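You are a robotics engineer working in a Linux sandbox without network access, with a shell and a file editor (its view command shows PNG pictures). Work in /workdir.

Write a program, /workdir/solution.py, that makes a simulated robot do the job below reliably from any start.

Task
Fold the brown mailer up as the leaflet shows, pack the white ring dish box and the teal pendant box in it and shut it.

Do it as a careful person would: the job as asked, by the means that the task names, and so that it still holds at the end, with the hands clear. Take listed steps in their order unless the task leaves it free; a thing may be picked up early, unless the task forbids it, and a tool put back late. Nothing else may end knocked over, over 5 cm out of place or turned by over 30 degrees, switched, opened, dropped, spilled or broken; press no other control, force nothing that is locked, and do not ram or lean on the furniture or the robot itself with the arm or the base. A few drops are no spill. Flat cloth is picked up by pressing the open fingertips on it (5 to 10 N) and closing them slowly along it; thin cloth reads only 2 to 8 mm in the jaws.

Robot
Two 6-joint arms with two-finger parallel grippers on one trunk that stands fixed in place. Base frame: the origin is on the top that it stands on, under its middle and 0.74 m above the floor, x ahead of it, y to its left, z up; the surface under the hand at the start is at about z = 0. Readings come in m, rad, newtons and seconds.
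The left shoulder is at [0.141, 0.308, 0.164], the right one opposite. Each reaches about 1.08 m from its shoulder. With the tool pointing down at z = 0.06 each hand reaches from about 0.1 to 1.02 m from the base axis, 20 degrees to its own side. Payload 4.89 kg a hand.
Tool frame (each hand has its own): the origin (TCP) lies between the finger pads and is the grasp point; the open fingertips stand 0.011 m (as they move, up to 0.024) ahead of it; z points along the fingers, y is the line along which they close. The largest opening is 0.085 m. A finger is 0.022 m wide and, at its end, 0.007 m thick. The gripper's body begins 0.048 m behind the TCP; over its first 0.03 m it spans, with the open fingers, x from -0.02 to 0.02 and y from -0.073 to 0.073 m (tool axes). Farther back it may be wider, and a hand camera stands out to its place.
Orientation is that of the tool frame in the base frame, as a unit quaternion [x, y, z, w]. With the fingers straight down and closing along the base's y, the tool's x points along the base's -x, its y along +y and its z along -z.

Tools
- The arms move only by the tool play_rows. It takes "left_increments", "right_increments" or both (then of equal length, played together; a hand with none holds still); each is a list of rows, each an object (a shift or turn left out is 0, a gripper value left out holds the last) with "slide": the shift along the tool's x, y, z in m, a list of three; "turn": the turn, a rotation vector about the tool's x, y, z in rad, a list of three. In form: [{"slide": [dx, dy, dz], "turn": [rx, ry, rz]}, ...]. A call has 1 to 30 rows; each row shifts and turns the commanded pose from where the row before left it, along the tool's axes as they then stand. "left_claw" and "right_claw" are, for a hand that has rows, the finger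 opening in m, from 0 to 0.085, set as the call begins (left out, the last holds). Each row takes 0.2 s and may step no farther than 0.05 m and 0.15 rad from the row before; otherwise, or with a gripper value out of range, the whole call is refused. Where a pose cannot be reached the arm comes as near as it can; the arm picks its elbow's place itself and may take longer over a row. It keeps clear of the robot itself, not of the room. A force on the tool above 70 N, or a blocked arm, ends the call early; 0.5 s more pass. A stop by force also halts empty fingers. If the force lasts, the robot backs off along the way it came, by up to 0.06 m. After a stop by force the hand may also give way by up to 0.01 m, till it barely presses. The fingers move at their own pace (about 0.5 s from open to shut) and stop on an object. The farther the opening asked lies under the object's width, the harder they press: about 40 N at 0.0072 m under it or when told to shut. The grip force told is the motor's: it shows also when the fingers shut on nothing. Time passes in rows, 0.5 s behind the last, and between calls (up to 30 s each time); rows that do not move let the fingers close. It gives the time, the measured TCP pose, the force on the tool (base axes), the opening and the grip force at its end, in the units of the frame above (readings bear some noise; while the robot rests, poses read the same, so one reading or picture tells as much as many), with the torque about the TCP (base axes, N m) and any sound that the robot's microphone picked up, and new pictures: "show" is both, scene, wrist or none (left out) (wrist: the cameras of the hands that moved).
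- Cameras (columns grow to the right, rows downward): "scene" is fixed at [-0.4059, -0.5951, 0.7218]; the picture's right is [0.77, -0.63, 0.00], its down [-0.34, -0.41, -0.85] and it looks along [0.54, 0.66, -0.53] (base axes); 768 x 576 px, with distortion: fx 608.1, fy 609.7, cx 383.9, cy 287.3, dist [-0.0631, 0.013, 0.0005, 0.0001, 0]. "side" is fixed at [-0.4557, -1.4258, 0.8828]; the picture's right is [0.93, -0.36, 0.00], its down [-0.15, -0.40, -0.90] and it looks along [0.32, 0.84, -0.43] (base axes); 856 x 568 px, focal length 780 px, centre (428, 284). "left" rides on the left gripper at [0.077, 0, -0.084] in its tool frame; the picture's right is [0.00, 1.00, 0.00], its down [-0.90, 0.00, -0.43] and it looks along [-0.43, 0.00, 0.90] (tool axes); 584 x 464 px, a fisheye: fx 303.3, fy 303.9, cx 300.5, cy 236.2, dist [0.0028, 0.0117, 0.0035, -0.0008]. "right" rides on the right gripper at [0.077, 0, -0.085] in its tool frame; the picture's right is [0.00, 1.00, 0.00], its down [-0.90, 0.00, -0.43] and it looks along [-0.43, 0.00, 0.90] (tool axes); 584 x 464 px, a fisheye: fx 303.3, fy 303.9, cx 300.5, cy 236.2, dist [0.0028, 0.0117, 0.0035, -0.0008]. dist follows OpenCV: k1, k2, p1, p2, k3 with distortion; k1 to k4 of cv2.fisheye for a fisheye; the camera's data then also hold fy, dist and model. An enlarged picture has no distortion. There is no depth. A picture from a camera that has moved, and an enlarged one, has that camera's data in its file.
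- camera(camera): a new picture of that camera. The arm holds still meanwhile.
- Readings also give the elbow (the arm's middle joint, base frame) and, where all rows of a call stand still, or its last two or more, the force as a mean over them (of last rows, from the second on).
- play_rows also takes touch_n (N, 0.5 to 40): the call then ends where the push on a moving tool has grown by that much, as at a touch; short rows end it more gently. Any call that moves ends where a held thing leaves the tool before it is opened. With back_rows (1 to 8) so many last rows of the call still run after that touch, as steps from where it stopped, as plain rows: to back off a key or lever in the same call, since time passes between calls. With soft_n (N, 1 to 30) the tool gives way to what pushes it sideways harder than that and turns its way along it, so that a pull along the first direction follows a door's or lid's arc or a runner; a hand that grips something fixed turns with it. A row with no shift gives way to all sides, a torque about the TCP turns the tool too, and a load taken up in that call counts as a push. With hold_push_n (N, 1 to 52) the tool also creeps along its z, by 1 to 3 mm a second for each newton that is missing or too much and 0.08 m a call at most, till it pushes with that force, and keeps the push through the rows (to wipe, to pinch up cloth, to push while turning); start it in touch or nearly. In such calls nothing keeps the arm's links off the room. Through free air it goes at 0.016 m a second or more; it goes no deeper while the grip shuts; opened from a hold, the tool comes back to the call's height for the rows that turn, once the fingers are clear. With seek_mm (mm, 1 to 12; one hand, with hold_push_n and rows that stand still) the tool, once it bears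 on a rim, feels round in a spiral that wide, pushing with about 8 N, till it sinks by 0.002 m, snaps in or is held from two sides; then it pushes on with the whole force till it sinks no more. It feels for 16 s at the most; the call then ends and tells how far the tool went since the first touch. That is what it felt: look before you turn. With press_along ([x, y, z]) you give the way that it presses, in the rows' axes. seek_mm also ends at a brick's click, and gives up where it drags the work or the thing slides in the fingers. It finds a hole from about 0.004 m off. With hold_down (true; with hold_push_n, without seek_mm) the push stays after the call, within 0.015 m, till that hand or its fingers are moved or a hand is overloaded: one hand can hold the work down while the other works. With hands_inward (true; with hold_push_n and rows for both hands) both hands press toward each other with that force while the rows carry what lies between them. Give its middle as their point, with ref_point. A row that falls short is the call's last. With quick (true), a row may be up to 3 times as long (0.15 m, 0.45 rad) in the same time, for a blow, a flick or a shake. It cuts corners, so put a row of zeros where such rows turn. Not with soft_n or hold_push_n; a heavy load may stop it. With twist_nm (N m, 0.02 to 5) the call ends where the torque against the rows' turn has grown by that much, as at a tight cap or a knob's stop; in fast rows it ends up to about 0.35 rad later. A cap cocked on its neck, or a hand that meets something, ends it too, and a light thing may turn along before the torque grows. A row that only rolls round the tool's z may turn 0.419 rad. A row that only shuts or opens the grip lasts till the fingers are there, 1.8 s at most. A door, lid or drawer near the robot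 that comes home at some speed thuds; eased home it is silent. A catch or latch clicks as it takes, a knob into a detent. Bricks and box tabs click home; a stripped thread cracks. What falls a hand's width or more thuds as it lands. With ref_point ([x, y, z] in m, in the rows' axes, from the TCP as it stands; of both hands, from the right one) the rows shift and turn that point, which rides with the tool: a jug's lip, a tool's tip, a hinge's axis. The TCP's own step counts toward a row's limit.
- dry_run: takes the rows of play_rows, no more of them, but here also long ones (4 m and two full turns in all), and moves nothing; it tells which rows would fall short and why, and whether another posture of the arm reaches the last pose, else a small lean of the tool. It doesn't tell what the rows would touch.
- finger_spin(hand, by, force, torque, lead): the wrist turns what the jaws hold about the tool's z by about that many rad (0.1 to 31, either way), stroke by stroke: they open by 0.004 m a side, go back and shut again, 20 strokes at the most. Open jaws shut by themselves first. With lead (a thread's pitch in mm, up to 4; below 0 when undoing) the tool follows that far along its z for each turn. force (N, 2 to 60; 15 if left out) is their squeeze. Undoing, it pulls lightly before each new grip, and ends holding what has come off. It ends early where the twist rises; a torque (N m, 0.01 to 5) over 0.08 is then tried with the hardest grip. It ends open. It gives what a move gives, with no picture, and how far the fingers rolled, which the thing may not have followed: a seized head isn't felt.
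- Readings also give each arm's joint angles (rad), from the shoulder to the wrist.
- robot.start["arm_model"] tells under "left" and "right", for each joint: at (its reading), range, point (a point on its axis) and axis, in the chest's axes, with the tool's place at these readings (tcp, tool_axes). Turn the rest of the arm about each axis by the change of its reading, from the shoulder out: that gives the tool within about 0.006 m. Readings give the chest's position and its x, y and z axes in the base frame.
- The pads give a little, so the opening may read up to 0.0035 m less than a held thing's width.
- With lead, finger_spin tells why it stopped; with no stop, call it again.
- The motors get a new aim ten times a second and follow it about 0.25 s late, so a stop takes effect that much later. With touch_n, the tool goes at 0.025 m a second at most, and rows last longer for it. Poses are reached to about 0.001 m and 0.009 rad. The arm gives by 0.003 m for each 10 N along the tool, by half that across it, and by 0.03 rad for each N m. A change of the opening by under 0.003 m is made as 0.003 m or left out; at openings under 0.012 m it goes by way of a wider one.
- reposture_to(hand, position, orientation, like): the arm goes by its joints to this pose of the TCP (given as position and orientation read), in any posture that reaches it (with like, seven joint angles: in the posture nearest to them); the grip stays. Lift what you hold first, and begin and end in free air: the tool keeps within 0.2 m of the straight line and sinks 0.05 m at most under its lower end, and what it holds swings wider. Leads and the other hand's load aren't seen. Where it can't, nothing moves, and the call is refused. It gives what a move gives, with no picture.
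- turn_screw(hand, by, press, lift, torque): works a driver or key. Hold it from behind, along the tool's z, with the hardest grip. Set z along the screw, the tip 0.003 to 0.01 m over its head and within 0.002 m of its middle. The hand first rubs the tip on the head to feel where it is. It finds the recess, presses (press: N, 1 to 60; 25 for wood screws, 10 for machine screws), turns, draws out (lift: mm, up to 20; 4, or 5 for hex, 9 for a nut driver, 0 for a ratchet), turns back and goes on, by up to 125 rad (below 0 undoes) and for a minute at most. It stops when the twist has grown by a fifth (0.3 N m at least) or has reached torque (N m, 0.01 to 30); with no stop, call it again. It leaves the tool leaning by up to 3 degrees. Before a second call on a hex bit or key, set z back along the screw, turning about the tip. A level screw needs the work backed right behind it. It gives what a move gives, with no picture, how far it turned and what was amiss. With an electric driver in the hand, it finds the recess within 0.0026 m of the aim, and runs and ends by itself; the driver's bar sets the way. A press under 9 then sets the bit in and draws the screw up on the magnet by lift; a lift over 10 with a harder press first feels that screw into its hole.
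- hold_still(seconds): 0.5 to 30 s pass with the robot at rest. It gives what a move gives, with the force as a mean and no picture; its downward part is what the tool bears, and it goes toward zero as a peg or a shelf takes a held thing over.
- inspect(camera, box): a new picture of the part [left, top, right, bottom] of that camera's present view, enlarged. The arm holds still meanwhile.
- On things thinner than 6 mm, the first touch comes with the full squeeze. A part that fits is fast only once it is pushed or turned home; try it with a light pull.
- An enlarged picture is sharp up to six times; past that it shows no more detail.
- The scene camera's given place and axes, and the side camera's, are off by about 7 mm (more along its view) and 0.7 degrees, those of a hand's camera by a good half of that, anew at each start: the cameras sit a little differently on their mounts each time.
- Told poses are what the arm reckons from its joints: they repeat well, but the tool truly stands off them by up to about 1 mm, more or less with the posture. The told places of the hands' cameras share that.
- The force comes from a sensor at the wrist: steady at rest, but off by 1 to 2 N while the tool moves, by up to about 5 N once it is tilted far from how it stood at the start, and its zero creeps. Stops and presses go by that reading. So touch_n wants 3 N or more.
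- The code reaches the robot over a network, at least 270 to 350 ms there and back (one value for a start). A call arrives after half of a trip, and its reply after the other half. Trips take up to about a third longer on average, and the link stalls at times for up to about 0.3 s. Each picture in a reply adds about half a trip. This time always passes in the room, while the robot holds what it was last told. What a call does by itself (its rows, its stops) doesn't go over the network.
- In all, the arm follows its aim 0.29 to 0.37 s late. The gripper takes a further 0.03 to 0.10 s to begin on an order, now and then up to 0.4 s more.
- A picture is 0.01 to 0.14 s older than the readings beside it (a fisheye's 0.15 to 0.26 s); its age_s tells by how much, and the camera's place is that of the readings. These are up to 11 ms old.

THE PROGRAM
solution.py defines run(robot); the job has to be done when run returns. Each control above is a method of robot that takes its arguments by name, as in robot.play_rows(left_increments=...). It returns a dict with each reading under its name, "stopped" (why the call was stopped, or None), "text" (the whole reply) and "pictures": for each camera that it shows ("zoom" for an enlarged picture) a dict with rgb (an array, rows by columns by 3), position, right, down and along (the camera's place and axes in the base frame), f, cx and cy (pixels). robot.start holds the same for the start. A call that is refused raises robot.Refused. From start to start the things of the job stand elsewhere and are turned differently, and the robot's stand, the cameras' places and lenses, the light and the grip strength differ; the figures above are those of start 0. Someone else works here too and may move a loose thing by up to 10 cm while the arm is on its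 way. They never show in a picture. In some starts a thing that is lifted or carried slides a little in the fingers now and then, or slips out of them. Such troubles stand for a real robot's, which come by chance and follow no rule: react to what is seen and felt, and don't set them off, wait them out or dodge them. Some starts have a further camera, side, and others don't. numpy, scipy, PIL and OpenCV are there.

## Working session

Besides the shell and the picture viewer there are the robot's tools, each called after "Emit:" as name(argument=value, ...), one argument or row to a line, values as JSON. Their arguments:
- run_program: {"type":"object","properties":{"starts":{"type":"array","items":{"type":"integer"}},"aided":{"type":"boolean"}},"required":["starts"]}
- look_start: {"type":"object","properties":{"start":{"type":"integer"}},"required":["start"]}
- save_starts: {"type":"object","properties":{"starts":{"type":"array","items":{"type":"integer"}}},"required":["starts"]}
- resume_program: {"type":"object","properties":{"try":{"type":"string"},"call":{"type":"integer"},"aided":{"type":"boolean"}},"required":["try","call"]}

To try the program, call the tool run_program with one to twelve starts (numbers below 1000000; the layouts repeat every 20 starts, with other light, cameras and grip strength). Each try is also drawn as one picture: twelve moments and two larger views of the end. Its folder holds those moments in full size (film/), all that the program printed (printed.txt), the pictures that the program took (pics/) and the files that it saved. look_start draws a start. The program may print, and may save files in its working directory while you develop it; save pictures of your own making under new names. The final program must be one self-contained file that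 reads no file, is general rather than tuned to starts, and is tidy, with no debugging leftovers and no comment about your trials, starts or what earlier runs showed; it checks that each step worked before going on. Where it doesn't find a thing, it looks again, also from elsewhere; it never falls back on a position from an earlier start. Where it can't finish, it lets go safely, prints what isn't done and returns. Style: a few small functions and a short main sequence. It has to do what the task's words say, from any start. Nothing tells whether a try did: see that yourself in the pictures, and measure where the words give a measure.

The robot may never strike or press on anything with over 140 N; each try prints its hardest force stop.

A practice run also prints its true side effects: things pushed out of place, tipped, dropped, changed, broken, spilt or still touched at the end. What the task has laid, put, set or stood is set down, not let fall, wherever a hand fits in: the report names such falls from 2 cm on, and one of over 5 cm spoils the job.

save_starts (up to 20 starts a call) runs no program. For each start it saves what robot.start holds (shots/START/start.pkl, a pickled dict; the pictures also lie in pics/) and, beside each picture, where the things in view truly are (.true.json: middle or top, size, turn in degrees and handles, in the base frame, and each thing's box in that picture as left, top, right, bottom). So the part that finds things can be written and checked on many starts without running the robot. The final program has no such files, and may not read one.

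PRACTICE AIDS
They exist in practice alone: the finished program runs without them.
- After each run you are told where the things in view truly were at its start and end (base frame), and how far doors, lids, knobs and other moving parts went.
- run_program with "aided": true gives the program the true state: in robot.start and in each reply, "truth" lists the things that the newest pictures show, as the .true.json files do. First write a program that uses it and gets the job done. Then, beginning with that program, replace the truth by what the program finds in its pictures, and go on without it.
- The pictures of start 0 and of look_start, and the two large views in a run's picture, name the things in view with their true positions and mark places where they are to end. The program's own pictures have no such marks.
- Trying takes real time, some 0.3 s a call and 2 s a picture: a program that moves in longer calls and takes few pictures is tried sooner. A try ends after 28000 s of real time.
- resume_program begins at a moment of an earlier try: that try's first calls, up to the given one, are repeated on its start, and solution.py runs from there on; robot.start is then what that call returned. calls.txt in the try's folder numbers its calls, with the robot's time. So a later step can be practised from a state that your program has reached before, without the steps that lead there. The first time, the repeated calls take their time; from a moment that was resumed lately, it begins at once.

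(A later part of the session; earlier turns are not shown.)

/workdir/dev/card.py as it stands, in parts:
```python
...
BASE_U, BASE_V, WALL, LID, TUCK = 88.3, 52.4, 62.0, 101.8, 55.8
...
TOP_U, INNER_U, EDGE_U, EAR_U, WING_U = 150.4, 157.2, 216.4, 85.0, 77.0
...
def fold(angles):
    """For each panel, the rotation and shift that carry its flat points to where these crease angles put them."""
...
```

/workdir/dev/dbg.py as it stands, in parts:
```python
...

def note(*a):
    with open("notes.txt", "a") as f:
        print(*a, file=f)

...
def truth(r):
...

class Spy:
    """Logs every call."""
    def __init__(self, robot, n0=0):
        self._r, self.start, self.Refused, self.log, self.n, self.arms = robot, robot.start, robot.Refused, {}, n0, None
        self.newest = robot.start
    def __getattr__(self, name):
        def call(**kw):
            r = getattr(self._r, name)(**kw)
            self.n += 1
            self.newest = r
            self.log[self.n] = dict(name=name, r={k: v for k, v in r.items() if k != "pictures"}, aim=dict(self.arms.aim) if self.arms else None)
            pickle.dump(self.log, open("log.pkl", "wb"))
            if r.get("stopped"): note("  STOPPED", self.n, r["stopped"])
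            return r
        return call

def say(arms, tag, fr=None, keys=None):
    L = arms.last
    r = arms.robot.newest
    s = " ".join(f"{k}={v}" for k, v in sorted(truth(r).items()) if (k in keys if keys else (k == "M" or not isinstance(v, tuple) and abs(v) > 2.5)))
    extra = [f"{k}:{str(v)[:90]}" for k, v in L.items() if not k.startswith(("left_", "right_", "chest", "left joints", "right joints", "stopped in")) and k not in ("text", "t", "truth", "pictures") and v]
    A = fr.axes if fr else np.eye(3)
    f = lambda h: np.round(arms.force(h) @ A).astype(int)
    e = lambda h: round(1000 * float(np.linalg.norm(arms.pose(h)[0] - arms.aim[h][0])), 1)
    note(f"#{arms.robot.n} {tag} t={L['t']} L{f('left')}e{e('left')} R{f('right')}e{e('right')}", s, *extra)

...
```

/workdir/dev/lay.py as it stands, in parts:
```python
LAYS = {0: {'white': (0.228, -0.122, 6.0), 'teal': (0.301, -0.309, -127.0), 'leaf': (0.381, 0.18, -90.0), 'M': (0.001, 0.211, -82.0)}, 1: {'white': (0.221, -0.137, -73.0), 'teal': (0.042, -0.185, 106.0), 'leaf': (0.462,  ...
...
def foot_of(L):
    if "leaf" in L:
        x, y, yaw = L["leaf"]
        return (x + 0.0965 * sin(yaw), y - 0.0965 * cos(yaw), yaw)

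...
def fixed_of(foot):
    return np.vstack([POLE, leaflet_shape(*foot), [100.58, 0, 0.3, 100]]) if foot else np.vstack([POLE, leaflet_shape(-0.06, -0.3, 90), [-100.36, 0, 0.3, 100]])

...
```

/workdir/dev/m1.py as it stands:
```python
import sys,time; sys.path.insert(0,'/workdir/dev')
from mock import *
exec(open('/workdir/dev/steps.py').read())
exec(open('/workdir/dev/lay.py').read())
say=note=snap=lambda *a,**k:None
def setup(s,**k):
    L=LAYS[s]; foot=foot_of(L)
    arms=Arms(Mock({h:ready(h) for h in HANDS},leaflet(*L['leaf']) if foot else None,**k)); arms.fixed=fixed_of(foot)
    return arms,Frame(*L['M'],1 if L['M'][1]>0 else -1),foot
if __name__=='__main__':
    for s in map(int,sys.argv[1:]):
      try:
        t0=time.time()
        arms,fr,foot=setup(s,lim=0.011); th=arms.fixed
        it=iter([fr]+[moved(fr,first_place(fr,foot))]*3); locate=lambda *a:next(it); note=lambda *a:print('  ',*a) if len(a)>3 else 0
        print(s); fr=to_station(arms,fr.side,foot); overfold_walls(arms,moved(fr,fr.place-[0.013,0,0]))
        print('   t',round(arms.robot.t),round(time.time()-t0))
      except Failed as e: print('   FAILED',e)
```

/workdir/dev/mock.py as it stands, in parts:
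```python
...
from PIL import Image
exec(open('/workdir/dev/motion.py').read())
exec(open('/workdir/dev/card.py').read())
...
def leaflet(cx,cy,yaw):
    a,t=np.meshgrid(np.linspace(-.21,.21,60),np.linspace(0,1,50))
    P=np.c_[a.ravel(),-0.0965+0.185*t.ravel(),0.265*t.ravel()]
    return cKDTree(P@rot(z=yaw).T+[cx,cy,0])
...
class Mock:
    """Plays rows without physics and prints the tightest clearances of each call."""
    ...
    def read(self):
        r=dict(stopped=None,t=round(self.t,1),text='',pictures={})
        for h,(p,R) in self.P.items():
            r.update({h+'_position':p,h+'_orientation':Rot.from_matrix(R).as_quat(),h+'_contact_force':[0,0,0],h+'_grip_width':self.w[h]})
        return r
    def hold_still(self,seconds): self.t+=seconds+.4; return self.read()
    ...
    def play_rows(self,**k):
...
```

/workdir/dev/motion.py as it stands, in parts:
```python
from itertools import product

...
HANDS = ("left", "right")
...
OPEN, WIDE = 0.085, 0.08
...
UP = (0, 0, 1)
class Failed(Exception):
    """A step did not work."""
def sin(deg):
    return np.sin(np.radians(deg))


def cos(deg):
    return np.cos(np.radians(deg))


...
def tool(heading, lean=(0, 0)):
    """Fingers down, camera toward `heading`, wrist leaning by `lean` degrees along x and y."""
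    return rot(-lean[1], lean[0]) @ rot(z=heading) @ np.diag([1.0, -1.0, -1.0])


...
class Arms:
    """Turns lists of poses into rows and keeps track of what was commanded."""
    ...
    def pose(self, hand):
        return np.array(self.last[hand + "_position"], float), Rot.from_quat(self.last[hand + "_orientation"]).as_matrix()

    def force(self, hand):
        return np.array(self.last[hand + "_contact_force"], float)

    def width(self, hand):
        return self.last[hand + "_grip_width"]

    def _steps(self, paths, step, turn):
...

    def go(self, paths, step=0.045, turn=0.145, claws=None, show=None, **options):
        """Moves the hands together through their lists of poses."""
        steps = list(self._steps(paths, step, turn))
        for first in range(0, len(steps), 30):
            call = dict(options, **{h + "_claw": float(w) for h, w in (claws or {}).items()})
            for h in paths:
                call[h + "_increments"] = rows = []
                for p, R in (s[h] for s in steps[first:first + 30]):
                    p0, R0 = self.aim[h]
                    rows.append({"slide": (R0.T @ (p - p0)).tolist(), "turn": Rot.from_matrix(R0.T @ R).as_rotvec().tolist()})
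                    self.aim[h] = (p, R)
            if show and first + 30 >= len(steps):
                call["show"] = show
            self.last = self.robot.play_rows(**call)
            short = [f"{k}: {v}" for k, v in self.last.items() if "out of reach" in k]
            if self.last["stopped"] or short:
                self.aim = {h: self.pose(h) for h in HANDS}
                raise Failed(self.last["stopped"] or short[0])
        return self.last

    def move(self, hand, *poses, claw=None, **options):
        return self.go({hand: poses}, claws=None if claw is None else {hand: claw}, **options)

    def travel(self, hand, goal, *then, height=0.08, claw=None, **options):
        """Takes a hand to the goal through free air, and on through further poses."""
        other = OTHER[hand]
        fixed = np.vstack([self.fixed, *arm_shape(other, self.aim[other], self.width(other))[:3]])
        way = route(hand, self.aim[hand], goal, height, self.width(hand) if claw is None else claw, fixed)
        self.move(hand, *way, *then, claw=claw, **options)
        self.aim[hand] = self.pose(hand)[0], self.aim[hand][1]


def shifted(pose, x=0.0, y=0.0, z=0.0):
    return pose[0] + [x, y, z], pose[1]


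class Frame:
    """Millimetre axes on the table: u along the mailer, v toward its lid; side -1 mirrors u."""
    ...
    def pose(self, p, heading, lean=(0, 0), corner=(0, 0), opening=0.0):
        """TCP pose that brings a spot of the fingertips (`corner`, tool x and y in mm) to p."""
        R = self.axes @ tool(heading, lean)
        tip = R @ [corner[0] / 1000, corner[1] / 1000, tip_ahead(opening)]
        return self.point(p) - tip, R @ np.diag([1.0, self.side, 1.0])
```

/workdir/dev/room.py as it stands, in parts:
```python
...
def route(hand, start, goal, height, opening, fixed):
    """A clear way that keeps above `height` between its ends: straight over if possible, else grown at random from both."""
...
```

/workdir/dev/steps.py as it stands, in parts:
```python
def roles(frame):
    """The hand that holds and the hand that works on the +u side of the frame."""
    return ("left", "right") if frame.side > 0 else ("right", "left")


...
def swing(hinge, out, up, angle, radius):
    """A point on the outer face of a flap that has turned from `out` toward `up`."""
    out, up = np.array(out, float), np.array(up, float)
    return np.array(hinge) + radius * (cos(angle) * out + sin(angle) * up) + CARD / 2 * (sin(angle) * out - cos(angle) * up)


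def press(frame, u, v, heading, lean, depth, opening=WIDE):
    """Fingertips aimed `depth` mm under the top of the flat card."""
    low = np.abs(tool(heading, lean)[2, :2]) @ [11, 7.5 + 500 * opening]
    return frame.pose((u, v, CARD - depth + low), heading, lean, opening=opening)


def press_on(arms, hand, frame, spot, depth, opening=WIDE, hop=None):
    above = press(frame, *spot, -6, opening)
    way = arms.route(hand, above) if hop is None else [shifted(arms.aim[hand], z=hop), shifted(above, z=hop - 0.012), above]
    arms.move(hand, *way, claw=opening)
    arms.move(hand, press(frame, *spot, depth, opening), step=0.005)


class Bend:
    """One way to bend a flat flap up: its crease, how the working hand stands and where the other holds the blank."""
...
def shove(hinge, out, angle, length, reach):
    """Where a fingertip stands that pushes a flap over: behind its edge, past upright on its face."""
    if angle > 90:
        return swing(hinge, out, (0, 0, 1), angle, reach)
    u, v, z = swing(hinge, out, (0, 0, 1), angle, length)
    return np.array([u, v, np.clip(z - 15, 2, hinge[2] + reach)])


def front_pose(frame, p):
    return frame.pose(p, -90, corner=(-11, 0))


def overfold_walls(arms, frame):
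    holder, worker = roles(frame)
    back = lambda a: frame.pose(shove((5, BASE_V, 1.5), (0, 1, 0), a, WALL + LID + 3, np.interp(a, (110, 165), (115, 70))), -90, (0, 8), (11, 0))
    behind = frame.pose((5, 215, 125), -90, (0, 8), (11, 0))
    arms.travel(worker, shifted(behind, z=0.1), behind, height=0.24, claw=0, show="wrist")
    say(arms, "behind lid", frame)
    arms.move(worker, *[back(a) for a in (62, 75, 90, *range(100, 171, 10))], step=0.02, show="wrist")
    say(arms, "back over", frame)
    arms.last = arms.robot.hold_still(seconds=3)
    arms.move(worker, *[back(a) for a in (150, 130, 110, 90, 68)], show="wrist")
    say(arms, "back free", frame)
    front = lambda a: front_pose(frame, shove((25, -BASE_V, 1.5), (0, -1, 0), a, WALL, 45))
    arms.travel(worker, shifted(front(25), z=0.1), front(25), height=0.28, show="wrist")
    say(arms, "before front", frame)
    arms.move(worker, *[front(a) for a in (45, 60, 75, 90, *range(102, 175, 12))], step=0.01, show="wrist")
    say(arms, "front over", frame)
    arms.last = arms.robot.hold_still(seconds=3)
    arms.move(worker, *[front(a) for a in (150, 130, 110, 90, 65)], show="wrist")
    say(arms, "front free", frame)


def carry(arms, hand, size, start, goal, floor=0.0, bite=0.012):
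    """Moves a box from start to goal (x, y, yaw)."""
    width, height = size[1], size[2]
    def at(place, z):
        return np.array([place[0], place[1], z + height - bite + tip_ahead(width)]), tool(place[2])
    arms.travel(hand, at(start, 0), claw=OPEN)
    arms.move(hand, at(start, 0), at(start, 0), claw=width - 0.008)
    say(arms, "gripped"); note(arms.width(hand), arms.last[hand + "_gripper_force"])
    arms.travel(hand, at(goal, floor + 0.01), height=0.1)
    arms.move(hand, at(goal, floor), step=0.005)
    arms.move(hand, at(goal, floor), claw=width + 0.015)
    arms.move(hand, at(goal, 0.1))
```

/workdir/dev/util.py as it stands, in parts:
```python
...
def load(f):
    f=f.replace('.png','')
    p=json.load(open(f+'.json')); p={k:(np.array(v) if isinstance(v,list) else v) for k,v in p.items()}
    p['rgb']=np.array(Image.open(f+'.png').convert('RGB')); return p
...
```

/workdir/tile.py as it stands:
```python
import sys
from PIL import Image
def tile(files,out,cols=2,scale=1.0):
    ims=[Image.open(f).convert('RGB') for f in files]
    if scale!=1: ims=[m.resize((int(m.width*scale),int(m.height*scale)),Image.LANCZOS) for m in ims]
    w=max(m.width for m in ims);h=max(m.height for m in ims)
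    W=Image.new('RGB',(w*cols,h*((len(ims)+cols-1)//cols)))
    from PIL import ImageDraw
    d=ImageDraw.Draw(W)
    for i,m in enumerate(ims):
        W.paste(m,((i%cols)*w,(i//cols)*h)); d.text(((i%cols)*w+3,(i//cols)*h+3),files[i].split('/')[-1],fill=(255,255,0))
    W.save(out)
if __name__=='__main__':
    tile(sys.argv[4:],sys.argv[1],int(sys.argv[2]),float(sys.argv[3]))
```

```bash
cd /workdir && python3 - <<'EOF'
s=open('dev/steps.py').read()
a=s.index('def overfold_walls'); b=s.index('def carry')
s=s[:a]+'''def overfold_walls(arms, frame, skip=False):
    holder, worker = roles(frame)
    back = lambda a: frame.pose(shove((5, BASE_V, 1.5), (0, 1, 0), a, WALL + LID + 3, np.interp(a, (110, 134, 146), (115, 95, 58))), -90, (0, 8), (11, 0))
    behind = frame.pose((5, 215, 125), -90, (0, 8), (11, 0))
    if not skip:
        arms.travel(worker, shifted(behind, z=0.1), behind, height=0.24, claw=0, show="wrist")
    say(arms, "behind lid", frame)
    arms.move(worker, *[back(a) for a in (62, 75, 90, 100, 110, 122, 134, 140, 146)], step=0.02, show="wrist")
    say(arms, "back over", frame)
    arms.wait(20)
    say(arms, "back held", frame)
    arms.move(worker, *[back(a) for a in (134, 122, 110, 90, 68)], show="wrist")
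    say(arms, "back free", frame)
    front = lambda a: front_pose(frame, shove((25, -BASE_V, 1.5), (0, -1, 0), a, WALL, 45))
    arms.travel(worker, shifted(front(25), z=0.1), front(25), height=0.28)
    say(arms, "before front", frame)
    arms.move(worker, *[front(a) for a in (45, 60, 75, 90, 104, 118, 131, 144)], step=0.01, show="wrist")
    say(arms, "front over", frame)
    arms.wait(20)
    say(arms, "front held", frame)
    arms.move(worker, *[front(a) for a in (130, 110, 90, 65)], shifted(front(65), z=0.05), show="wrist")
    say(arms, "front free", frame)


def on_base(frame, depth):
    return press(frame, -58, -15, -90, (0, 0), depth, 0)


def fold_ear(arms, frame, end):
    """Sweeps the back (end 1) or front (end -1) ear round until it lies against its wall."""
    worker = roles(frame)[1]

    def at(angle, radius=34, z=5):
        if end > 0:
            heading, lean = -90, (np.interp(angle, (90, 165), (47, 36)), np.interp(angle, (20, 165), (3, -20)))
        else:
            heading, lean = np.interp(angle, (50, 100), (-70, -90)), (27, 0)
        R = tool(heading, lean)
        corner = np.clip(-4 * ([sin(angle), end * cos(angle), 0] @ R)[:2], -1, 1) * (11, 7.5)
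        low = z + np.abs(R[2, :2]) @ (11, 7.5) + R[2, :2] @ corner
        return frame.pose(swing((EAR_U, end * BASE_V, low), (1, 0, 0), (0, -end, 0), angle, radius), heading, lean, corner)

    arms.travel(worker, at(-6, 90, 70), at(-10, 75, 8), height=0.14, claw=0)
    arms.move(worker, *[at(a) for a in range(-20, 161, 15)], step=0.012, show="wrist")
    say(arms, "ear over", frame)
    arms.wait(4)
    arms.move(worker, *[at(a) for a in range(140, 50, -20)], at(25, 75), at(20, 90, 70), show="wrist")
    say(arms, "ear free", frame)


def raise_side(arms, frame):
    worker = roles(frame)[1]

    def edge(f, angle, beyond, under=0):
        p = swing((BASE_U, -3, 1.2), (1, 0, 0), UP, angle, EDGE_U - BASE_U + beyond) - np.array([0.1, 0, 1]) * under
        return f.pose(p, -90, (6, 0), (0, -25), 0.05)

    arms.travel(worker, edge(frame, 0, 7, -40), edge(frame, 0, 7, -15), claw=0.05)
    arms.move(worker, edge(frame, 0, 7, 1.5), edge(frame, 0, -3, 1.5), step=0.005, show="wrist")
    say(arms, "edge", frame)
    deeper = np.clip((9 - arms.force(worker) @ frame.axes[:, 0]) / 2.5, -3, 5)
    arms.move(worker, edge(frame, 0, -3 - deeper, 1), step=0.005)
    say(arms, "edge", frame)
    arms.move(worker, *[edge(frame, a, -3 - deeper) for a in range(2, 21, 2)], show="wrist")
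    say(arms, "arc", frame)
    arms.move(worker, *[edge(frame, a, -3 - deeper) for a in range(24, 53, 4)], show="wrist")
    say(arms, "arc", frame)
    arms.move(worker, *[edge(frame, a, -3, (a - 52) / 3) for a in range(56, 91, 4)], show="wrist")
    say(arms, "up", frame)


'''+s[b:]
s=s.replace('''def press_on(arms, hand, frame, spot, depth, opening=WIDE, hop=None):
    above = press(frame, *spot, -6, opening)
    way = arms.route(hand, above) if hop is None else [shifted(arms.aim[hand], z=hop), shifted(above, z=hop - 0.012), above]
    arms.move(hand, *way, claw=opening)
    arms.move(hand, press(frame, *spot, depth, opening), step=0.005)


''','')
open('dev/steps.py','w').write(s)
m=open('dev/motion.py').read()
m=m.replace('''    def travel(self''','''    def wait(self, seconds):
        self.last = self.robot.hold_still(seconds=seconds)

    def travel(self''')
open('dev/motion.py','w').write(m)
EOF
cat > dev/e11.py <<'EOF'

def main(arms, robot):
    arms.fixed = fixed_of(foot_of(LAYS[0]))
    frame = Frame(0.203, -0.118, -90, 1)
    overfold_walls(arms, frame, True)
    frame = locate(arms, -1)
    holder, worker = roles(frame)
    arms.move(holder, on_base(frame, -90), on_base(frame, -6))
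    arms.move(holder, on_base(frame, 12), step=0.005)
    arms.move(worker, shifted(arms.aim[worker], y=0.04, z=0.07), show="wrist")
    say(arms, "swapped", frame)
    frame = locate(arms, -1)
    fold_ear(arms, frame, 1)
    fold_ear(arms, frame, -1)
    raise_side(arms, locate(arms, -1))
EOF
cat > dev/m6.py <<'EOF'
"""m6.py TRY CALL eN start : mock a resumed main"""
from m1 import *
exec(open('/workdir/dev/dbg.py').read().split('class Spy')[0].replace('def note','def _note'))
t,n,e,s=sys.argv[1],int(sys.argv[2]),sys.argv[3],int(sys.argv[1].split('start')[1])%20
L=pickle.load(open(f'/workdir/runs/{t}/log.pkl','rb'))[n]
exec(open(f'/workdir/dev/{e}.py').read())
M=truth(L['r']).get('M')
locate=lambda arms,side: Frame(M[0],M[1],M[3],side)
lay=LAYS[s]; mk=Mock(L['aim'],leaflet(*lay['leaf']) if 'leaf' in lay else None,lim=0.015)
mk.w={h:L['r'][h+'_grip_width'] for h in HANDS}; mk.start=mk.read()
main(Arms(mk),mk); print('t',round(mk.t),'calls',mk.n)
EOF
python3 dev/m6.py 025_start0 54 e11
```

```text
  t=5 main:5>overfold_walls:168 | l leaf 12 follower@1/21
  t=28 main:5>overfold_walls:172 | l leaf 12 follower@1/6
  t=32 overfold_walls:175>travel:115 | l leaf 12 follower@1/18
  t=37 main:5>overfold_walls:177 | l leaf 12 follower@1/17
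  t=59 main:5>overfold_walls:181 | l leaf 12 follower@1/6
  t=61 main:8 | l leaf 12 follower@1/4
  t=63 main:9 | l leaf 12 follower@1/4
  t=69 fold_ear:203>travel:115 | l leaf 0 back@18/18
  t=73 main:13>fold_ear:204 | l leaf 1 back@2/17
  t=80 main:13>fold_ear:207 | l elbow -22 @7/9  l self -12 w2/shoulder@7/9
  t=83 fold_ear:203>travel:115 | l elbow 0 @9/9  l self 9 w2/upper@9/9
  t=87 main:14>fold_ear:204 | l elbow 11 @1/17
  t=94 main:14>fold_ear:207 | l elbow 13 @7/9
t 108 calls 20
```

```bash
cd /workdir && python3 - <<'EOF'
s=open('dev/steps.py').read()
s=s.replace("(np.interp(angle, (90, 165), (47, 36)), np","(np.interp(angle, (90, 165), (47, 36)) - 0.4 * (radius - 34), np")
s=s.replace("at(-6, 90, 70), at(-10, 75, 8)","at(-6, 80, 70), at(-10, 72, 8)").replace("at(25, 75), at(20, 90, 70)","at(30, 72), at(20, 80, 70)")
open('dev/steps.py','w').write(s)
EOF
python3 dev/m6.py 025_start0 54 e11 | grep -v "leaf 12"; ./mk -r 025_start0 54 motion card room cam dbg steps lay e11
```

```text
  t=68 fold_ear:203>travel:115 | l leaf 1 pad@17/17
  t=72 main:13>fold_ear:204 | l leaf 1 pad@1/16
  t=82 fold_ear:203>travel:115 | l elbow 3 @8/8  l self 12 w2/upper@8/8
  t=87 main:14>fold_ear:204 | l elbow 14 @1/17
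t 107 calls 20
```

Emit:
resume_program(
  try="025_start0",
  call=54,
  aided=true,
)

```text
start 0: the program ran to its end; ended at 198 s after 3 calls; force stops 0; side effects: parcel lid is still touched; parcel left roll is still touched; picture: runs/027_start0/film.png
truly, at the start (base frame, m): brown mailer middle [0.001, 0.211, 0.002], turned -82.0 degrees; white ring dish box middle [0.228, -0.122, 0.01], turned 6.0 degrees; brown mailer inside top [0.005, 0.211, 0.003], turned -82.0 degrees; teal pendant box middle [0.301, -0.309, 0.009], turned -127.0 degrees; mailer leaflet middle [0.381, 0.18, 0.133], turned -90.0 degrees; brown mailer right lid wing middle [0.179, 0.135, 0.002], turned to 0.0 degrees (shut 90.0, open 0.0)
truly, at the end (base frame, m): brown mailer middle [0.201, -0.118, 0.002], turned -91.0 degrees; white ring dish box middle [0.47, -0.29, 0.01], turned 90.0 degrees; brown mailer inside top [0.205, -0.118, 0.003], turned -91.0 degrees; teal pendant box middle [0.381, -0.39, 0.009], turned -90.0 degrees; brown mailer left wall top middle [0.203, 0.036, 0.002], turned to 0.6 degrees (shut 90.0, open 0.0); brown mailer lid middle [0.213, -0.118, 0.107], turned to 1.3 degrees (shut 90.0, open 0.0); brown mailer left outer wall middle [0.202, 0.001, 0.002], turned to -0.0 degrees (shut 90.0, open 0.0); brown mailer left inner wall middle [0.203, 0.069, 0.003], turned to 1.3 degrees (shut 90.0, open 0.0); brown mailer left back ear middle [0.245, -0.011, 0.029], turned to -0.6 degrees (shut 90.0, open 0.0); brown mailer tuck flap middle [0.177, -0.118, 0.176], turned to 14.8 degrees (shut 90.0, open 0.0); brown mailer left front ear middle [0.127, -0.01, 0.021], turned to -0.0 degrees (shut 90.0, open 0.0); brown mailer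 back wall middle [0.243, -0.119, 0.031], turned to 110.9 degrees (shut 90.0, open 0.0); brown mailer right lid wing middle [0.211, -0.218, 0.107], turned to 0.7 degrees (shut 90.0, open 0.0); brown mailer left lid wing middle [0.215, -0.019, 0.108], turned to -5.0 degrees (shut 90.0, open 0.0); brown mailer right back ear middle [0.243, -0.227, 0.029], turned to -0.6 degrees (shut 90.0, open 0.0); brown mailer front wall middle [0.126, -0.118, 0.021], turned to 40.4 degrees (shut 90.0, open 0.0)
truly, parts that move: brown mailer right lid wing turns from 90 (shut) to 0 (open) degrees: 0 at the start, 0 to 0.7 on the way, 0.7 at the end; brown mailer left wall top turns from 90 (shut) to 0 (open) degrees: 5.1 at the start, 0.6 to 5.1 on the way, 0.6 at the end; brown mailer left outer wall turns from 90 (shut) to 0 (open) degrees: -6.4 at the start, -6.4 to -0 on the way, -0 at the end; brown mailer left inner wall turns from 90 (shut) to 0 (open) degrees: 1.5 at the start, 1.3 to 1.5 on the way, 1.3 at the end; brown mailer tuck flap turns from 90 (shut) to 0 (open) degrees: 15.7 at the start, 14.8 to 15.7 on the way, 14.8 at the end; brown mailer left back ear turns from 90 (shut) to 0 (open) degrees: 1.1 at the start, -14.5 to 1.1 on the way, -0.6 at the end; brown mailer left front ear turns from 90 (shut) to 0 (open) degrees: -0 at the start, -0 to -0 on the way, -0 at the end; brown mailer lid turns from 90 (shut) to 0 (open) degrees: 1 at the start, 1 to 1.7 on the way, 1.3 at the end
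FAILED stopped in row 3 (left hand): the held thing left the tool; the commanded pose is now the measured one
```

```bash
cd /workdir && cut -c1-220 $(./last)/notes.txt
```

```text
#54 behind lid t=169.2 L[ 2 -6 33]e8.8 R[0 0 0]e1.1 B=46.7 F=40.4 M=(0.203, -0.118, 0.004, -90.0, 2) T=15.7 llw=-5.3 low=-6.4 lwt=5.1 arm_model:{'left': {'at': [-0.62361, -0.04677, 0.0, 1.85878, 1.81078, 1.57149, -0.6236
#55 back over t=174.7 L[ 2 -6 34]e8.8 R[ 1 -7 21]e5.7 B=140.8 F=40.4 M=(0.203, -0.118, 0.002, -90.0, 0) T=14.8 lbe=-7.1 llw=-5.1 rbe=-6.2
#56 back held t=195.7 L[ 2 -6 33]e8.7 R[-1  1  7]e2.5 B=143.1 F=40.4 M=(0.203, -0.118, 0.002, -90.0, 0) lbe=-14.5 llw=-5.0 rbe=-14.5
  STOPPED 57 stopped in row 3 (left hand): the held thing left the tool; the commanded pose is now the measured one
#57 failed t=197.7 L[1 0 4]e0.0 R[0 0 0]e0.0 B=110.9 F=40.4 M=(0.201, -0.118, 0.002, -90.0, 0) T=14.8 llw=-5.0 stopped:stopped in row 3 (left hand): the held thing left the tool; the commanded pose is now the 
```

```bash
cd /workdir && python3 - <<'EOF'
m=open('dev/motion.py').read()
a=m.index('    def go(self'); b=m.index('    def move(self')
m=m[:a]+'''    def go(self, paths, step=0.045, turn=0.145, claws=None, show=None, **options):
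        """Moves the hands together through their lists of poses. Card that brushes off the pads does not end the move."""
        steps = list(self._steps(paths, step, turn))
        while steps:
            batch, steps = steps[:30], steps[30:]
            call = dict(options, show=show if show and not steps else "none", **{h + "_claw": float(w) for h, w in (claws or {}).items()})
            for h in batch[0]:
                call[h + "_increments"] = rows = []
                for p, R in (s[h] for s in batch):
                    p0, R0 = self.aim[h]
                    rows.append({"slide": (R0.T @ (p - p0)).tolist(), "turn": Rot.from_matrix(R0.T @ R).as_rotvec().tolist()})
                    self.aim[h] = (p, R)
            self.last = self.robot.play_rows(**call)
            trouble = self.last["stopped"] or "".join(f"{k}: {v}" for k, v in self.last.items() if "out of reach" in k)
            if trouble:
                wanted, self.aim = self.aim, {h: self.pose(h) for h in HANDS}
                brushed = re.search(r"(?:row (\\d+).*)?left the tool", trouble)
                if not brushed:
                    raise Failed(trouble)
                rest = batch[min(int(brushed[1] or 30), len(batch)) - 1:] + steps
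                steps = list(self._steps({h: [s.get(h, wanted[h]) for s in rest] for h in HANDS}, step, turn))
        return self.last

'''+m[b:]
m=m.replace("from itertools import product","import re\nfrom itertools import product")
open('dev/motion.py','w').write(m)
d=open('dev/dbg.py').read().replace('"truth", "pictures")','"truth", "pictures", "arm_model")')
open('dev/dbg.py','w').write(d)
EOF
python3 dev/m6.py 025_start0 54 e11 | tail -1; ./mk -r 025_start0 54 motion card room cam dbg steps lay e11
```

```text
t 107 calls 20
```

Emit:
resume_program(
  try="025_start0",
  call=54,
  aided=true,
)

```text
start 0: the program ran to its end; ended at 286 s after 25 calls; force stops 0; side effects: parcel is still touched; picture: runs/028_start0/film.png
truly, at the start (base frame, m): brown mailer middle [0.001, 0.211, 0.002], turned -82.0 degrees; white ring dish box middle [0.228, -0.122, 0.01], turned 6.0 degrees; brown mailer inside top [0.005, 0.211, 0.003], turned -82.0 degrees; teal pendant box middle [0.301, -0.309, 0.009], turned -127.0 degrees; mailer leaflet middle [0.381, 0.18, 0.133], turned -90.0 degrees; brown mailer right lid wing middle [0.179, 0.135, 0.002], turned to 0.0 degrees (shut 90.0, open 0.0)
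truly, at the end (base frame, m): brown mailer middle [0.206, -0.117, 0.002], turned -89.0 degrees; white ring dish box middle [0.47, -0.29, 0.01], turned 90.0 degrees; brown mailer inside top [0.21, -0.117, 0.003], turned -89.0 degrees; teal pendant box middle [0.381, -0.39, 0.009], turned -90.0 degrees; brown mailer right front ear middle [0.149, -0.225, 0.031], turned to -0.8 degrees (shut 90.0, open 0.0); brown mailer right outer wall middle [0.207, -0.236, 0.002], turned to 0.2 degrees (shut 90.0, open 0.0); brown mailer front wall middle [0.148, -0.117, 0.032], turned to 80.1 degrees (shut 90.0, open 0.0); brown mailer right back ear middle [0.267, -0.224, 0.03], turned to -0.6 degrees (shut 90.0, open 0.0); brown mailer left lid wing middle [0.285, -0.016, 0.111], turned to -5.0 degrees (shut 90.0, open 0.0); brown mailer back wall middle [0.266, -0.116, 0.032], turned to 76.0 degrees (shut 90.0, open 0.0); brown mailer right wall top middle [0.207, -0.271, 0.002], turned to 0.1 degrees (shut 90.0, open 0.0); brown mailer left front ear middle [0.17, -0.032, 0.035], turned to 89.4 degrees (shut 90.0, open 0.0); brown mailer lid middle [0.284, -0.116, 0.111], turned to 1.2 degrees (shut 90.0, open 0.0); brown mailer left back ear middle [0.242, -0.032, 0.036], turned to 90.0 degrees (shut 90.0, open 0.0); brown mailer tuck flap middle [0.295, -0.116, 0.188], turned to 14.7 degrees (shut 90.0, open 0.0); brown mailer right inner wall middle [0.207, -0.304, 0.002], turned to 0.1 degrees (shut 90.0, open 0.0)
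truly, parts that move: brown mailer right lid wing turns from 90 (shut) to 0 (open) degrees: 0 at the start, 0 to 0.7 on the way, 0.6 at the end; brown mailer left wall top turns from 90 (shut) to 0 (open) degrees: 5.1 at the start, -0.7 to 10.4 on the way, -0.7 at the end; brown mailer left outer wall turns from 90 (shut) to 0 (open) degrees: -6.4 at the start, -6.4 to 10.1 on the way, 0.9 at the end; brown mailer left inner wall turns from 90 (shut) to 0 (open) degrees: 1.5 at the start, -0.8 to 9.6 on the way, -0.8 at the end; brown mailer tuck flap turns from 90 (shut) to 0 (open) degrees: 15.7 at the start, 14.7 to 15.7 on the way, 14.7 at the end; brown mailer left back ear turns from 90 (shut) to 0 (open) degrees: 1.1 at the start, -14.8 to 154.4 on the way, 90 at the end; brown mailer left front ear turns from 90 (shut) to 0 (open) degrees: -0 at the start, -9.6 to 153.3 on the way, 89.4 at the end; brown mailer lid turns from 90 (shut) to 0 (open) degrees: 1 at the start, 1 to 1.7 on the way, 1.2 at the end
```

```bash
cd /workdir && cut -c1-220 $(./last)/notes.txt
```

```text
#54 behind lid t=169.2 L[ 2 -6 33]e8.8 R[0 0 0]e1.1 B=46.7 F=40.4 M=(0.203, -0.118, 0.004, -90.0, 2) T=15.7 llw=-5.3 low=-6.4 lwt=5.1
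#55 back over t=174.6 L[ 2 -6 33]e8.8 R[-1 -6 20]e5.8 B=140.8 F=40.4 M=(0.203, -0.118, 0.002, -90.0, 0) T=14.8 lbe=-7.1 llw=-5.1 rbe=-6.2
#56 back held t=195.7 L[ 2 -5 33]e8.8 R[-1  1  8]e2.4 B=143.2 F=40.4 M=(0.203, -0.118, 0.002, -90.0, 0) lbe=-14.8 llw=-5.0 rbe=-14.8
#57 back free t=198.0 L[ 3 -6 34]e8.8 R[ 0 -1  0]e1.3 B=85.8 F=40.4 M=(0.202, -0.118, 0.002, -90.0, 0) T=14.8 llw=-5.0
#58 before front t=202.8 L[ 3 -6 33]e8.8 R[-1  0  0]e0.0 B=85.6 F=40.4 M=(0.202, -0.118, 0.002, -90.0, 0) llw=-5.0
#59 front over t=207.3 L[ 3 -5 32]e8.8 R[-1 -8  8]e2.2 B=85.2 F=139.8 M=(0.204, -0.118, 0.002, -90.0, 0) lfe=-5.7 llw=-5.0 rfe=-4.9
#60 front held t=228.3 L[ 2 -5 33]e8.6 R[-1 -4  6]e1.2 B=85.2 F=141.1 M=(0.204, -0.118, 0.002, -90.0, 0) lfe=-9.6 llw=-5.0 rfe=-9.6
#61 front free t=230.6 L[ 2 -4 33]e8.6 R[-1  0 -1]e1.1 B=85.2 F=84.1 M=(0.204, -0.118, 0.002, -90.0, 0) T=14.7 llw=-5.0
  STOPPED 64 stopped in row 2 (left hand): the held thing left the tool; the commanded pose is now the measured one
#65 swapped t=237.9 L[0 0 1]e0.5 R[-1 -9 38]e11.2 B=84.6 F=84.1 M=(0.205, -0.117, 0.002, -90.0, 0) llw=-5.0
#67 ear over t=247.0 L[1 0 2]e0.5 R[-3 -7 39]e11.2 B=76.0 F=84.1 M=(0.205, -0.117, 0.002, -90.0, 0) lbe=154.2 llw=-5.0
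#69 ear free t=255.1 L[0 0 1]e1.0 R[-3 -6 39]e11.2 B=76.0 F=84.1 M=(0.205, -0.117, 0.002, -89.0, 0) lbe=90.1 llw=-5.0
#71 ear over t=262.4 L[1 1 1]e1.1 R[-3 -5 39]e11.3 B=76.0 F=80.2 M=(0.205, -0.117, 0.002, -89.0, 0) lbe=90.0 lfe=153.3
#73 ear free t=270.2 L[0 0 1]e1.1 R[-2 -5 38]e11.1 B=76.0 F=80.1 M=(0.205, -0.117, 0.002, -89.0, 0) lbe=90.0 lfe=89.4
#75 edge t=274.9 L[11  0  8]e3.0 R[-2 -5 38]e11.1 B=76.0 F=80.1 M=(0.205, -0.117, 0.002, -89.0, 0) lbe=90.0 lfe=89.4
#76 edge t=276.3 L[9 2 6]e2.2 R[-2 -4 38]e11.1 B=76.0 F=80.1 M=(0.205, -0.117, 0.002, -89.0, 0) lbe=90.0 lfe=89.4
#77 arc t=279.4 L[3 0 1]e1.0 R[-2 -4 38]e11.1 B=76.0 F=80.1 M=(0.205, -0.117, 0.002, -89.0, 0) lbe=90.0 lfe=89.4 liw=9.6 llw=-5.0 low=10.1 lwt=10.4
#78 arc t=282.2 L[1 1 0]e0.7 R[-2 -4 38]e11.1 B=76.0 F=80.1 M=(0.205, -0.117, 0.002, -89.0, 0) lbe=90.0 lfe=89.4 llw=-5.0
#79 up t=285.3 L[0 0 0]e0.9 R[-2 -4 38]e11.1 B=76.0 F=80.1 M=(0.206, -0.117, 0.002, -89.0, 0) T=14.7 lbe=90.0 lfe=89.4 llw=-5.0
```

```bash
cd /workdir
python3 - <<'EOF'
s=open('dev/steps.py').read()
a=s.index('def raise_side'); b=s.index('def carry')
s=s[:a]+'''def square_wall(arms, frame, end):
    """Pushes a wall upright again: the front one by its corner, the back one by the wing of the lid."""
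    worker = roles(frame)[1]
    u, z, far, near = (112, 120, 105, 43) if end > 0 else (76, 45, -74, -50)
    before, after = (frame.pose((u, v, z), -90, (20, 4 * end), (11 * end, 0)) for v in (far, near))
    aside = before[0] + frame.axes @ (0.045, 0, 0.03), before[1]
    arms.move(worker, aside, before)
    arms.move(worker, after, after, before, aside, step=0.015, show="wrist")
    say(arms, "squared", frame)


def raise_side(arms, frame):
    worker = roles(frame)[1]

    def edge(f, angle, beyond, under=0):
        p = swing((BASE_U, -3, 1.2), (1, 0, 0), UP, angle, (EDGE_U - BASE_U) * cos(min(0.85 * angle, 22)) + beyond)
        return f.pose(p - np.array([0.1, 0, 1]) * under, -90, (np.interp(angle, (55, 95), (6, 20)), 0), (0, -25), 0.05)

    arms.travel(worker, edge(frame, 0, 7, -40), edge(frame, 0, 7, -15), claw=0.05)
    arms.move(worker, edge(frame, 0, 7, 1), edge(frame, 0, -3, 1), step=0.005)
    say(arms, "edge", frame)
    deeper = np.clip((10 - arms.force(worker) @ frame.axes[:, 0]) / 2.5, -3, 5)
    arms.move(worker, edge(frame, 0, -3 - deeper, 1), *[edge(frame, a, -3 - deeper) for a in range(2, 27, 2)], show="wrist")
    say(arms, "arc 26", frame)
    arms.move(worker, *[edge(frame, a, -3 - deeper) for a in range(30, 51, 4)], show="wrist")
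    say(arms, "arc 50", frame)
    arms.move(worker, *[edge(frame, a, -3 - deeper) for a in range(55, 101, 5)], show="wrist")
    say(arms, "up", frame)
    arms.move(worker, *[edge(frame, a, 0) for a in range(90, 49, -10)], edge(frame, 50, 0, -40), show="wrist")
    say(arms, "let go", frame)


def roll_side(arms, frame):
    worker = roles(frame)[1]

    def push(outer, top, inner, lean, rise=0):
        R, t = fold({"outer+": outer, "top+": top, "inner+": inner})["inner+"]
        tip = np.interp(outer + top + inner + lean, (170, 190), (27.5, 20))
        return frame.pose(R @ (INNER_U + tip + 6, -6, 0) + t + (0, 0, rise), -90, (lean, 0), (0, tip), 0.04)

    def astride(opening, z):
        return frame.pose((BASE_U + 2.5, -6, z), -90, corner=(0, -500 * opening), opening=opening)

    arms.move(worker, push(25, 20, 0, 20, 85), push(25, 20, 0, 24), claw=0.04)
    say(arms, "behind", frame)
    for way in (((50, 30, 5), (70, 45, 8), (90, 55, 10)), ((90, 70, 12),), ((90, 85, 18),)):
        arms.move(worker, *[push(*a, 20) for a in way], step=0.012, show="wrist")
        say(arms, f"rolled {way[-1]}", frame)
    arms.move(worker, astride(0.04, 28), step=0.006, show="wrist")
    say(arms, "astride", frame)
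    for opening in (0.033, 0.026, 0.019, 0.012):
        arms.move(worker, astride(opening, 28), claw=opening, show="wrist")
        say(arms, f"closing {arms.width(worker)}", frame)
    arms.move(worker, astride(0.012, 28), astride(0.012, 28), claw=0.004, show="wrist")
    say(arms, f"shut {arms.width(worker)}", frame)
    arms.move(worker, astride(0.012, 28), astride(0.012, 28), claw=0.05, show="wrist")
    say(arms, f"open {arms.width(worker)}", frame)


'''+s[b:]
open('dev/steps.py','w').write(s)
EOF
cat > dev/e11.py <<'EOF'

def main(arms, robot):
    arms.fixed = fixed_of(foot_of(LAYS[0]))
    frame = Frame(0.205, -0.117, -89.4, -1)
    square_wall(arms, frame, -1)
    arms.move("left", frame.pose((165, 0, 130), -90, (20, 0)))
    square_wall(arms, frame, 1)
    arms.move("left", frame.pose((190, 0, 110), -90, (10, 0)))
    raise_side(arms, frame)
    roll_side(arms, frame)
EOF
python3 dev/m6.py 028_start0 73 e11; ./mk -r 028_start0 73 motion card room cam dbg steps lay e11
```

```text
  t=2 main:5>square_wall:217 | l pole 6 camera/pole@5/5
  t=5 main:5>square_wall:218 | l pole 6 camera/pole@5/9
t 45 calls 23
```

```bash
cd /workdir && sed -i 's/frame.pose((u, v, z), -90, (20, 4 \* end), (11 \* end, 0))/frame.pose((u, v, z), -90, (20, 2), (11 * end, 0))/' dev/steps.py && python3 dev/m6.py 028_start0 73 e11; ./mk -r 028_start0 73 motion card room cam dbg steps lay e11
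```

```text
t 45 calls 23
```

Emit:
resume_program(
  try="028_start0",
  call=73,
  aided=true,
)

```text
start 0: the program ran to its end; ended at 323 s after 23 calls; force stops 0; side effects: parcel is still touched; parcel left side is still touched; parcel left roll is still touched; parcel left inner is still touched; picture: runs/029_start0/film.png
truly, at the start (base frame, m): brown mailer middle [0.001, 0.211, 0.002], turned -82.0 degrees; white ring dish box middle [0.228, -0.122, 0.01], turned 6.0 degrees; brown mailer inside top [0.005, 0.211, 0.003], turned -82.0 degrees; teal pendant box middle [0.301, -0.309, 0.009], turned -127.0 degrees; mailer leaflet middle [0.381, 0.18, 0.133], turned -90.0 degrees; brown mailer right lid wing middle [0.179, 0.135, 0.002], turned to 0.0 degrees (shut 90.0, open 0.0)
truly, at the end (base frame, m): brown mailer middle [0.206, -0.117, 0.002], turned -89.0 degrees; white ring dish box middle [0.47, -0.29, 0.01], turned 90.0 degrees; brown mailer inside top [0.21, -0.117, 0.003], turned -89.0 degrees; teal pendant box middle [0.381, -0.39, 0.009], turned -90.0 degrees; brown mailer left inner wall middle [0.205, -0.04, 0.079], turned to 70.2 degrees (shut 90.0, open 0.0); brown mailer left wall top middle [0.204, -0.012, 0.065], turned to 13.5 degrees (shut 90.0, open 0.0); brown mailer left outer wall middle [0.205, -0.02, 0.032], turned to 74.4 degrees (shut 90.0, open 0.0); brown mailer left front ear middle [0.172, -0.032, 0.033], turned to 89.4 degrees (shut 90.0, open 0.0); brown mailer left back ear middle [0.237, -0.031, 0.033], turned to 90.0 degrees (shut 90.0, open 0.0); brown mailer right front ear middle [0.151, -0.226, 0.031], turned to -0.7 degrees (shut 90.0, open 0.0); brown mailer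 right outer wall middle [0.207, -0.236, 0.002], turned to 0.2 degrees (shut 90.0, open 0.0); brown mailer front wall middle [0.15, -0.118, 0.032], turned to 84.2 degrees (shut 90.0, open 0.0); brown mailer right back ear middle [0.263, -0.224, 0.031], turned to -0.6 degrees (shut 90.0, open 0.0); brown mailer left lid wing middle [0.267, -0.016, 0.114], turned to -2.2 degrees (shut 90.0, open 0.0); brown mailer back wall middle [0.261, -0.116, 0.033], turned to 84.6 degrees (shut 90.0, open 0.0); brown mailer right wall top middle [0.208, -0.271, 0.002], turned to 0.1 degrees (shut 90.0, open 0.0)
truly, parts that move: brown mailer right lid wing turns from 90 (shut) to 0 (open) degrees: 0 at the start, 0 to 0.7 on the way, 0.6 at the end; brown mailer left wall top turns from 90 (shut) to 0 (open) degrees: 5.1 at the start, -0.1 to 35.7 on the way, 13.5 at the end; brown mailer left outer wall turns from 90 (shut) to 0 (open) degrees: -6.4 at the start, -6.4 to 88.8 on the way, 74.4 at the end; brown mailer left inner wall turns from 90 (shut) to 0 (open) degrees: 1.5 at the start, 1.1 to 70.2 on the way, 70.2 at the end; brown mailer tuck flap turns from 90 (shut) to 0 (open) degrees: 15.7 at the start, 13 to 15.7 on the way, 13 at the end; brown mailer left back ear turns from 90 (shut) to 0 (open) degrees: 1.1 at the start, -14.8 to 154.4 on the way, 90 at the end; brown mailer left front ear turns from 90 (shut) to 0 (open) degrees: -0 at the start, -9.6 to 153.3 on the way, 89.4 at the end; brown mailer lid turns from 90 (shut) to 0 (open) degrees: 1 at the start, 1 to 1.7 on the way, 1.4 at the end
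```

```bash
cd /workdir && cut -c1-240 $(./last)/notes.txt
```

```text
#75 squared t=275.3 L[0 0 1]e0.7 R[-2 -5 38]e11.4 B=76.0 F=84.3 M=(0.205, -0.117, 0.002, -89.0, 0) lfe=89.4
#78 squared t=283.2 L[0 0 1]e1.3 R[-1 -5 38]e11.4 B=84.8 F=84.3 M=(0.206, -0.117, 0.002, -89.0, 0) lbe=90.0 lfe=89.4
#81 edge t=289.0 L[13  2  7]e2.6 R[-1 -5 38]e11.4 B=84.8 F=84.3 M=(0.206, -0.117, 0.002, -89.0, 0) lbe=90.0 lfe=89.4
#82 arc 26 t=292.9 L[3 1 2]e0.5 R[-1 -5 38]e11.4 B=84.8 F=84.3 M=(0.206, -0.117, 0.002, -89.0, 0) lbe=90.0 lfe=89.4 liw=18.4 lwt=31.0
#83 arc 50 t=295.3 L[1 0 0]e0.7 R[-1 -4 38]e11.4 B=84.7 F=84.3 M=(0.206, -0.117, 0.002, -89.0, 0) lbe=90.0 lfe=89.4 liw=17.2 low=25.7 lwt=32.3
#84 up t=298.5 L[1 0 2]e0.3 R[-1 -4 38]e11.4 B=84.7 F=84.3 M=(0.206, -0.117, 0.002, -89.0, 0) T=13.0 lfe=89.4 liw=15.1 lwt=29.8
#85 let go t=300.9 L[0 0 0]e0.7 R[-2 -4 38]e11.4 B=84.7 F=84.2 M=(0.206, -0.117, 0.002, -89.0, 0) liw=6.5 lwt=15.0
#86 behind t=302.9 L[3 1 3]e1.0 R[-1 -4 38]e11.3 B=84.7 F=84.2 M=(0.206, -0.117, 0.002, -89.0, 0) lfe=89.4 liw=18.3 lwt=35.7
#87 rolled (90, 55, 10) t=306.6 L[2 1 5]e1.3 R[-1 -4 38]e11.3 B=84.7 F=84.2 M=(0.206, -0.117, 0.002, -89.0, 0) lbe=90.0 lfe=89.4 liw=7.1 low=81.6 lwt=20.9
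#88 rolled (90, 70, 12) t=308.7 L[ 2  3 18]e6.6 R[-1 -4 38]e11.3 B=84.7 F=84.2 M=(0.206, -0.117, 0.002, -89.0, 0) lbe=90.0 lfe=89.4 liw=6.0 low=87.5 lwt=15.6
#89 rolled (90, 85, 18) t=310.9 L[ 3  0 37]e14.1 R[-1 -4 38]e11.3 B=84.7 F=84.2 M=(0.206, -0.117, 0.001, -89.0, 0) lbe=90.0 lfe=89.4 liw=18.6 low=88.8 lwt=5.4
#90 astride t=313.1 L[ 2  1 26]e9.9 R[-1 -4 38]e11.3 B=84.6 F=84.2 M=(0.206, -0.117, 0.002, -89.0, 0) lbe=90.1 lfe=89.4 liw=67.7 low=88.4
#91 closing 0.0583 t=314.5 L[ 2  3 22]e8.4 R[-1 -4 38]e11.3 B=84.6 F=84.2 M=(0.206, -0.117, 0.002, -89.0, 0) lbe=90.1 lfe=89.4 liw=69.0 low=84.8 lwt=4.5
#92 closing 0.0583 t=315.9 L[ 3  3 19]e7.2 R[-1 -4 38]e11.3 B=84.6 F=84.2 M=(0.206, -0.117, 0.002, -89.0, 0) lbe=90.1 lfe=89.4 liw=69.6 low=81.2 lwt=7.6
#93 closing 0.0583 t=317.4 L[ 4  4 19]e6.4 R[-1 -3 38]e11.3 B=84.6 F=84.2 M=(0.206, -0.117, 0.002, -89.0, 0) lbe=90.1 lfe=89.4 liw=70.0 low=77.9 lwt=10.4
#94 closing 0.0583 t=318.8 L[ 4  4 16]e5.4 R[-1 -3 38]e11.3 B=84.6 F=84.2 M=(0.206, -0.117, 0.002, -89.0, 0) lbe=90.0 lfe=89.4 liw=70.2 low=74.5 lwt=13.5
#95 shut 0.0583 t=320.4 L[ 4  4 16]e5.4 R[-2 -3 38]e11.3 B=84.6 F=84.2 M=(0.206, -0.117, 0.002, -89.0, 0) lbe=90.0 lfe=89.4 liw=70.2 low=74.4 lwt=13.6
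#96 open 0.0583 t=322.9 L[0 1 1]e5.4 R[-2 -3 38]e11.3 B=84.6 F=84.2 M=(0.206, -0.117, 0.002, -89.0, 0) lbe=90.0 lfe=89.4 liw=70.2 low=74.4 lwt=13.5
```

```bash
cd /workdir && d=$(./last); ls $d/pics/*.png | wc -l; python3 tile.py tmp/a.png 3 0.75 $(ls $d/pics/*left.png | sed -n '6,11p')
```

```text
17
```

View /workdir/tmp/a.png

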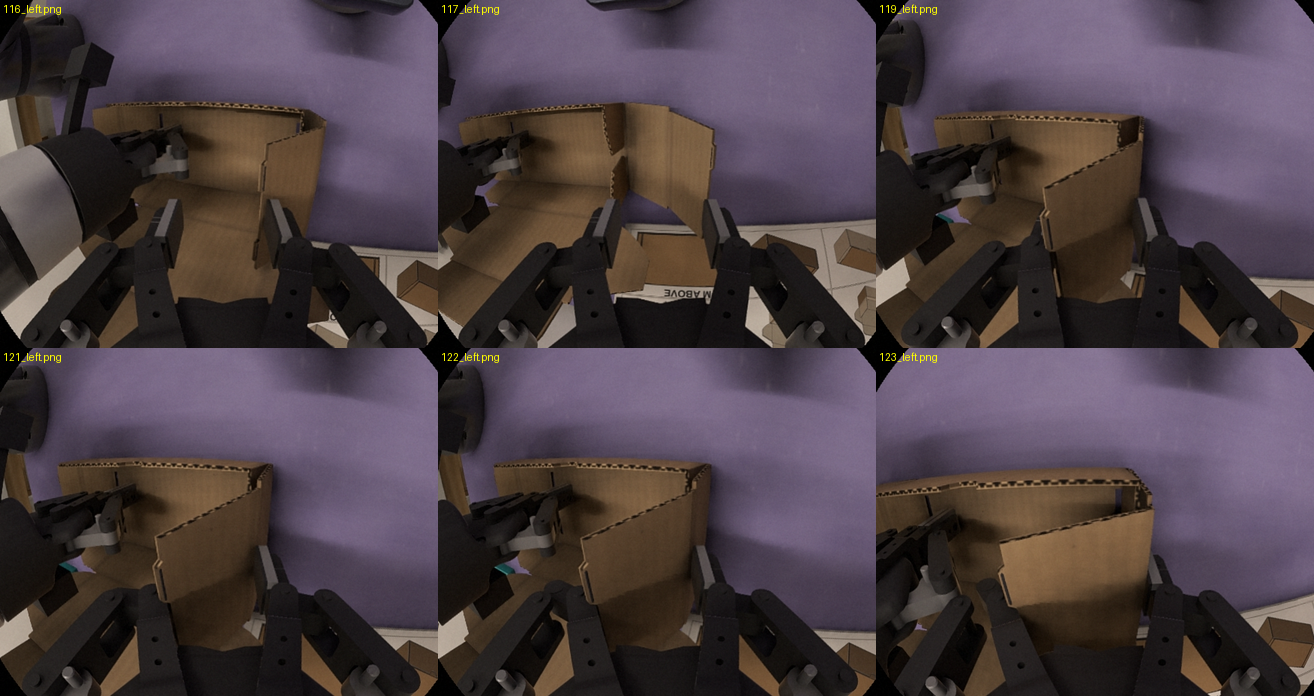

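```bash
cd /workdir && python3 - <<'EOF'
s=open('dev/steps.py').read()
s=s.replace("def push(outer, top, inner, lean, rise=0):","def push(outer, top, inner, lean, away=0, rise=0):").replace("+ t + (0, 0, rise)","+ t + (away, 0, rise)")
s=s.replace("push(25, 20, 0, 20, 85), push(25, 20, 0, 24)","push(30, 20, 0, 10, 40, 70), push(30, 20, 0, 14, 40), push(30, 20, 0, 20, 10)")
open('dev/steps.py','w').write(s)
EOF
python3 dev/m6.py 028_start0 73 e11; ./mk -r 028_start0 73 motion card room cam dbg steps lay e11
```

```text
t 46 calls 23
```

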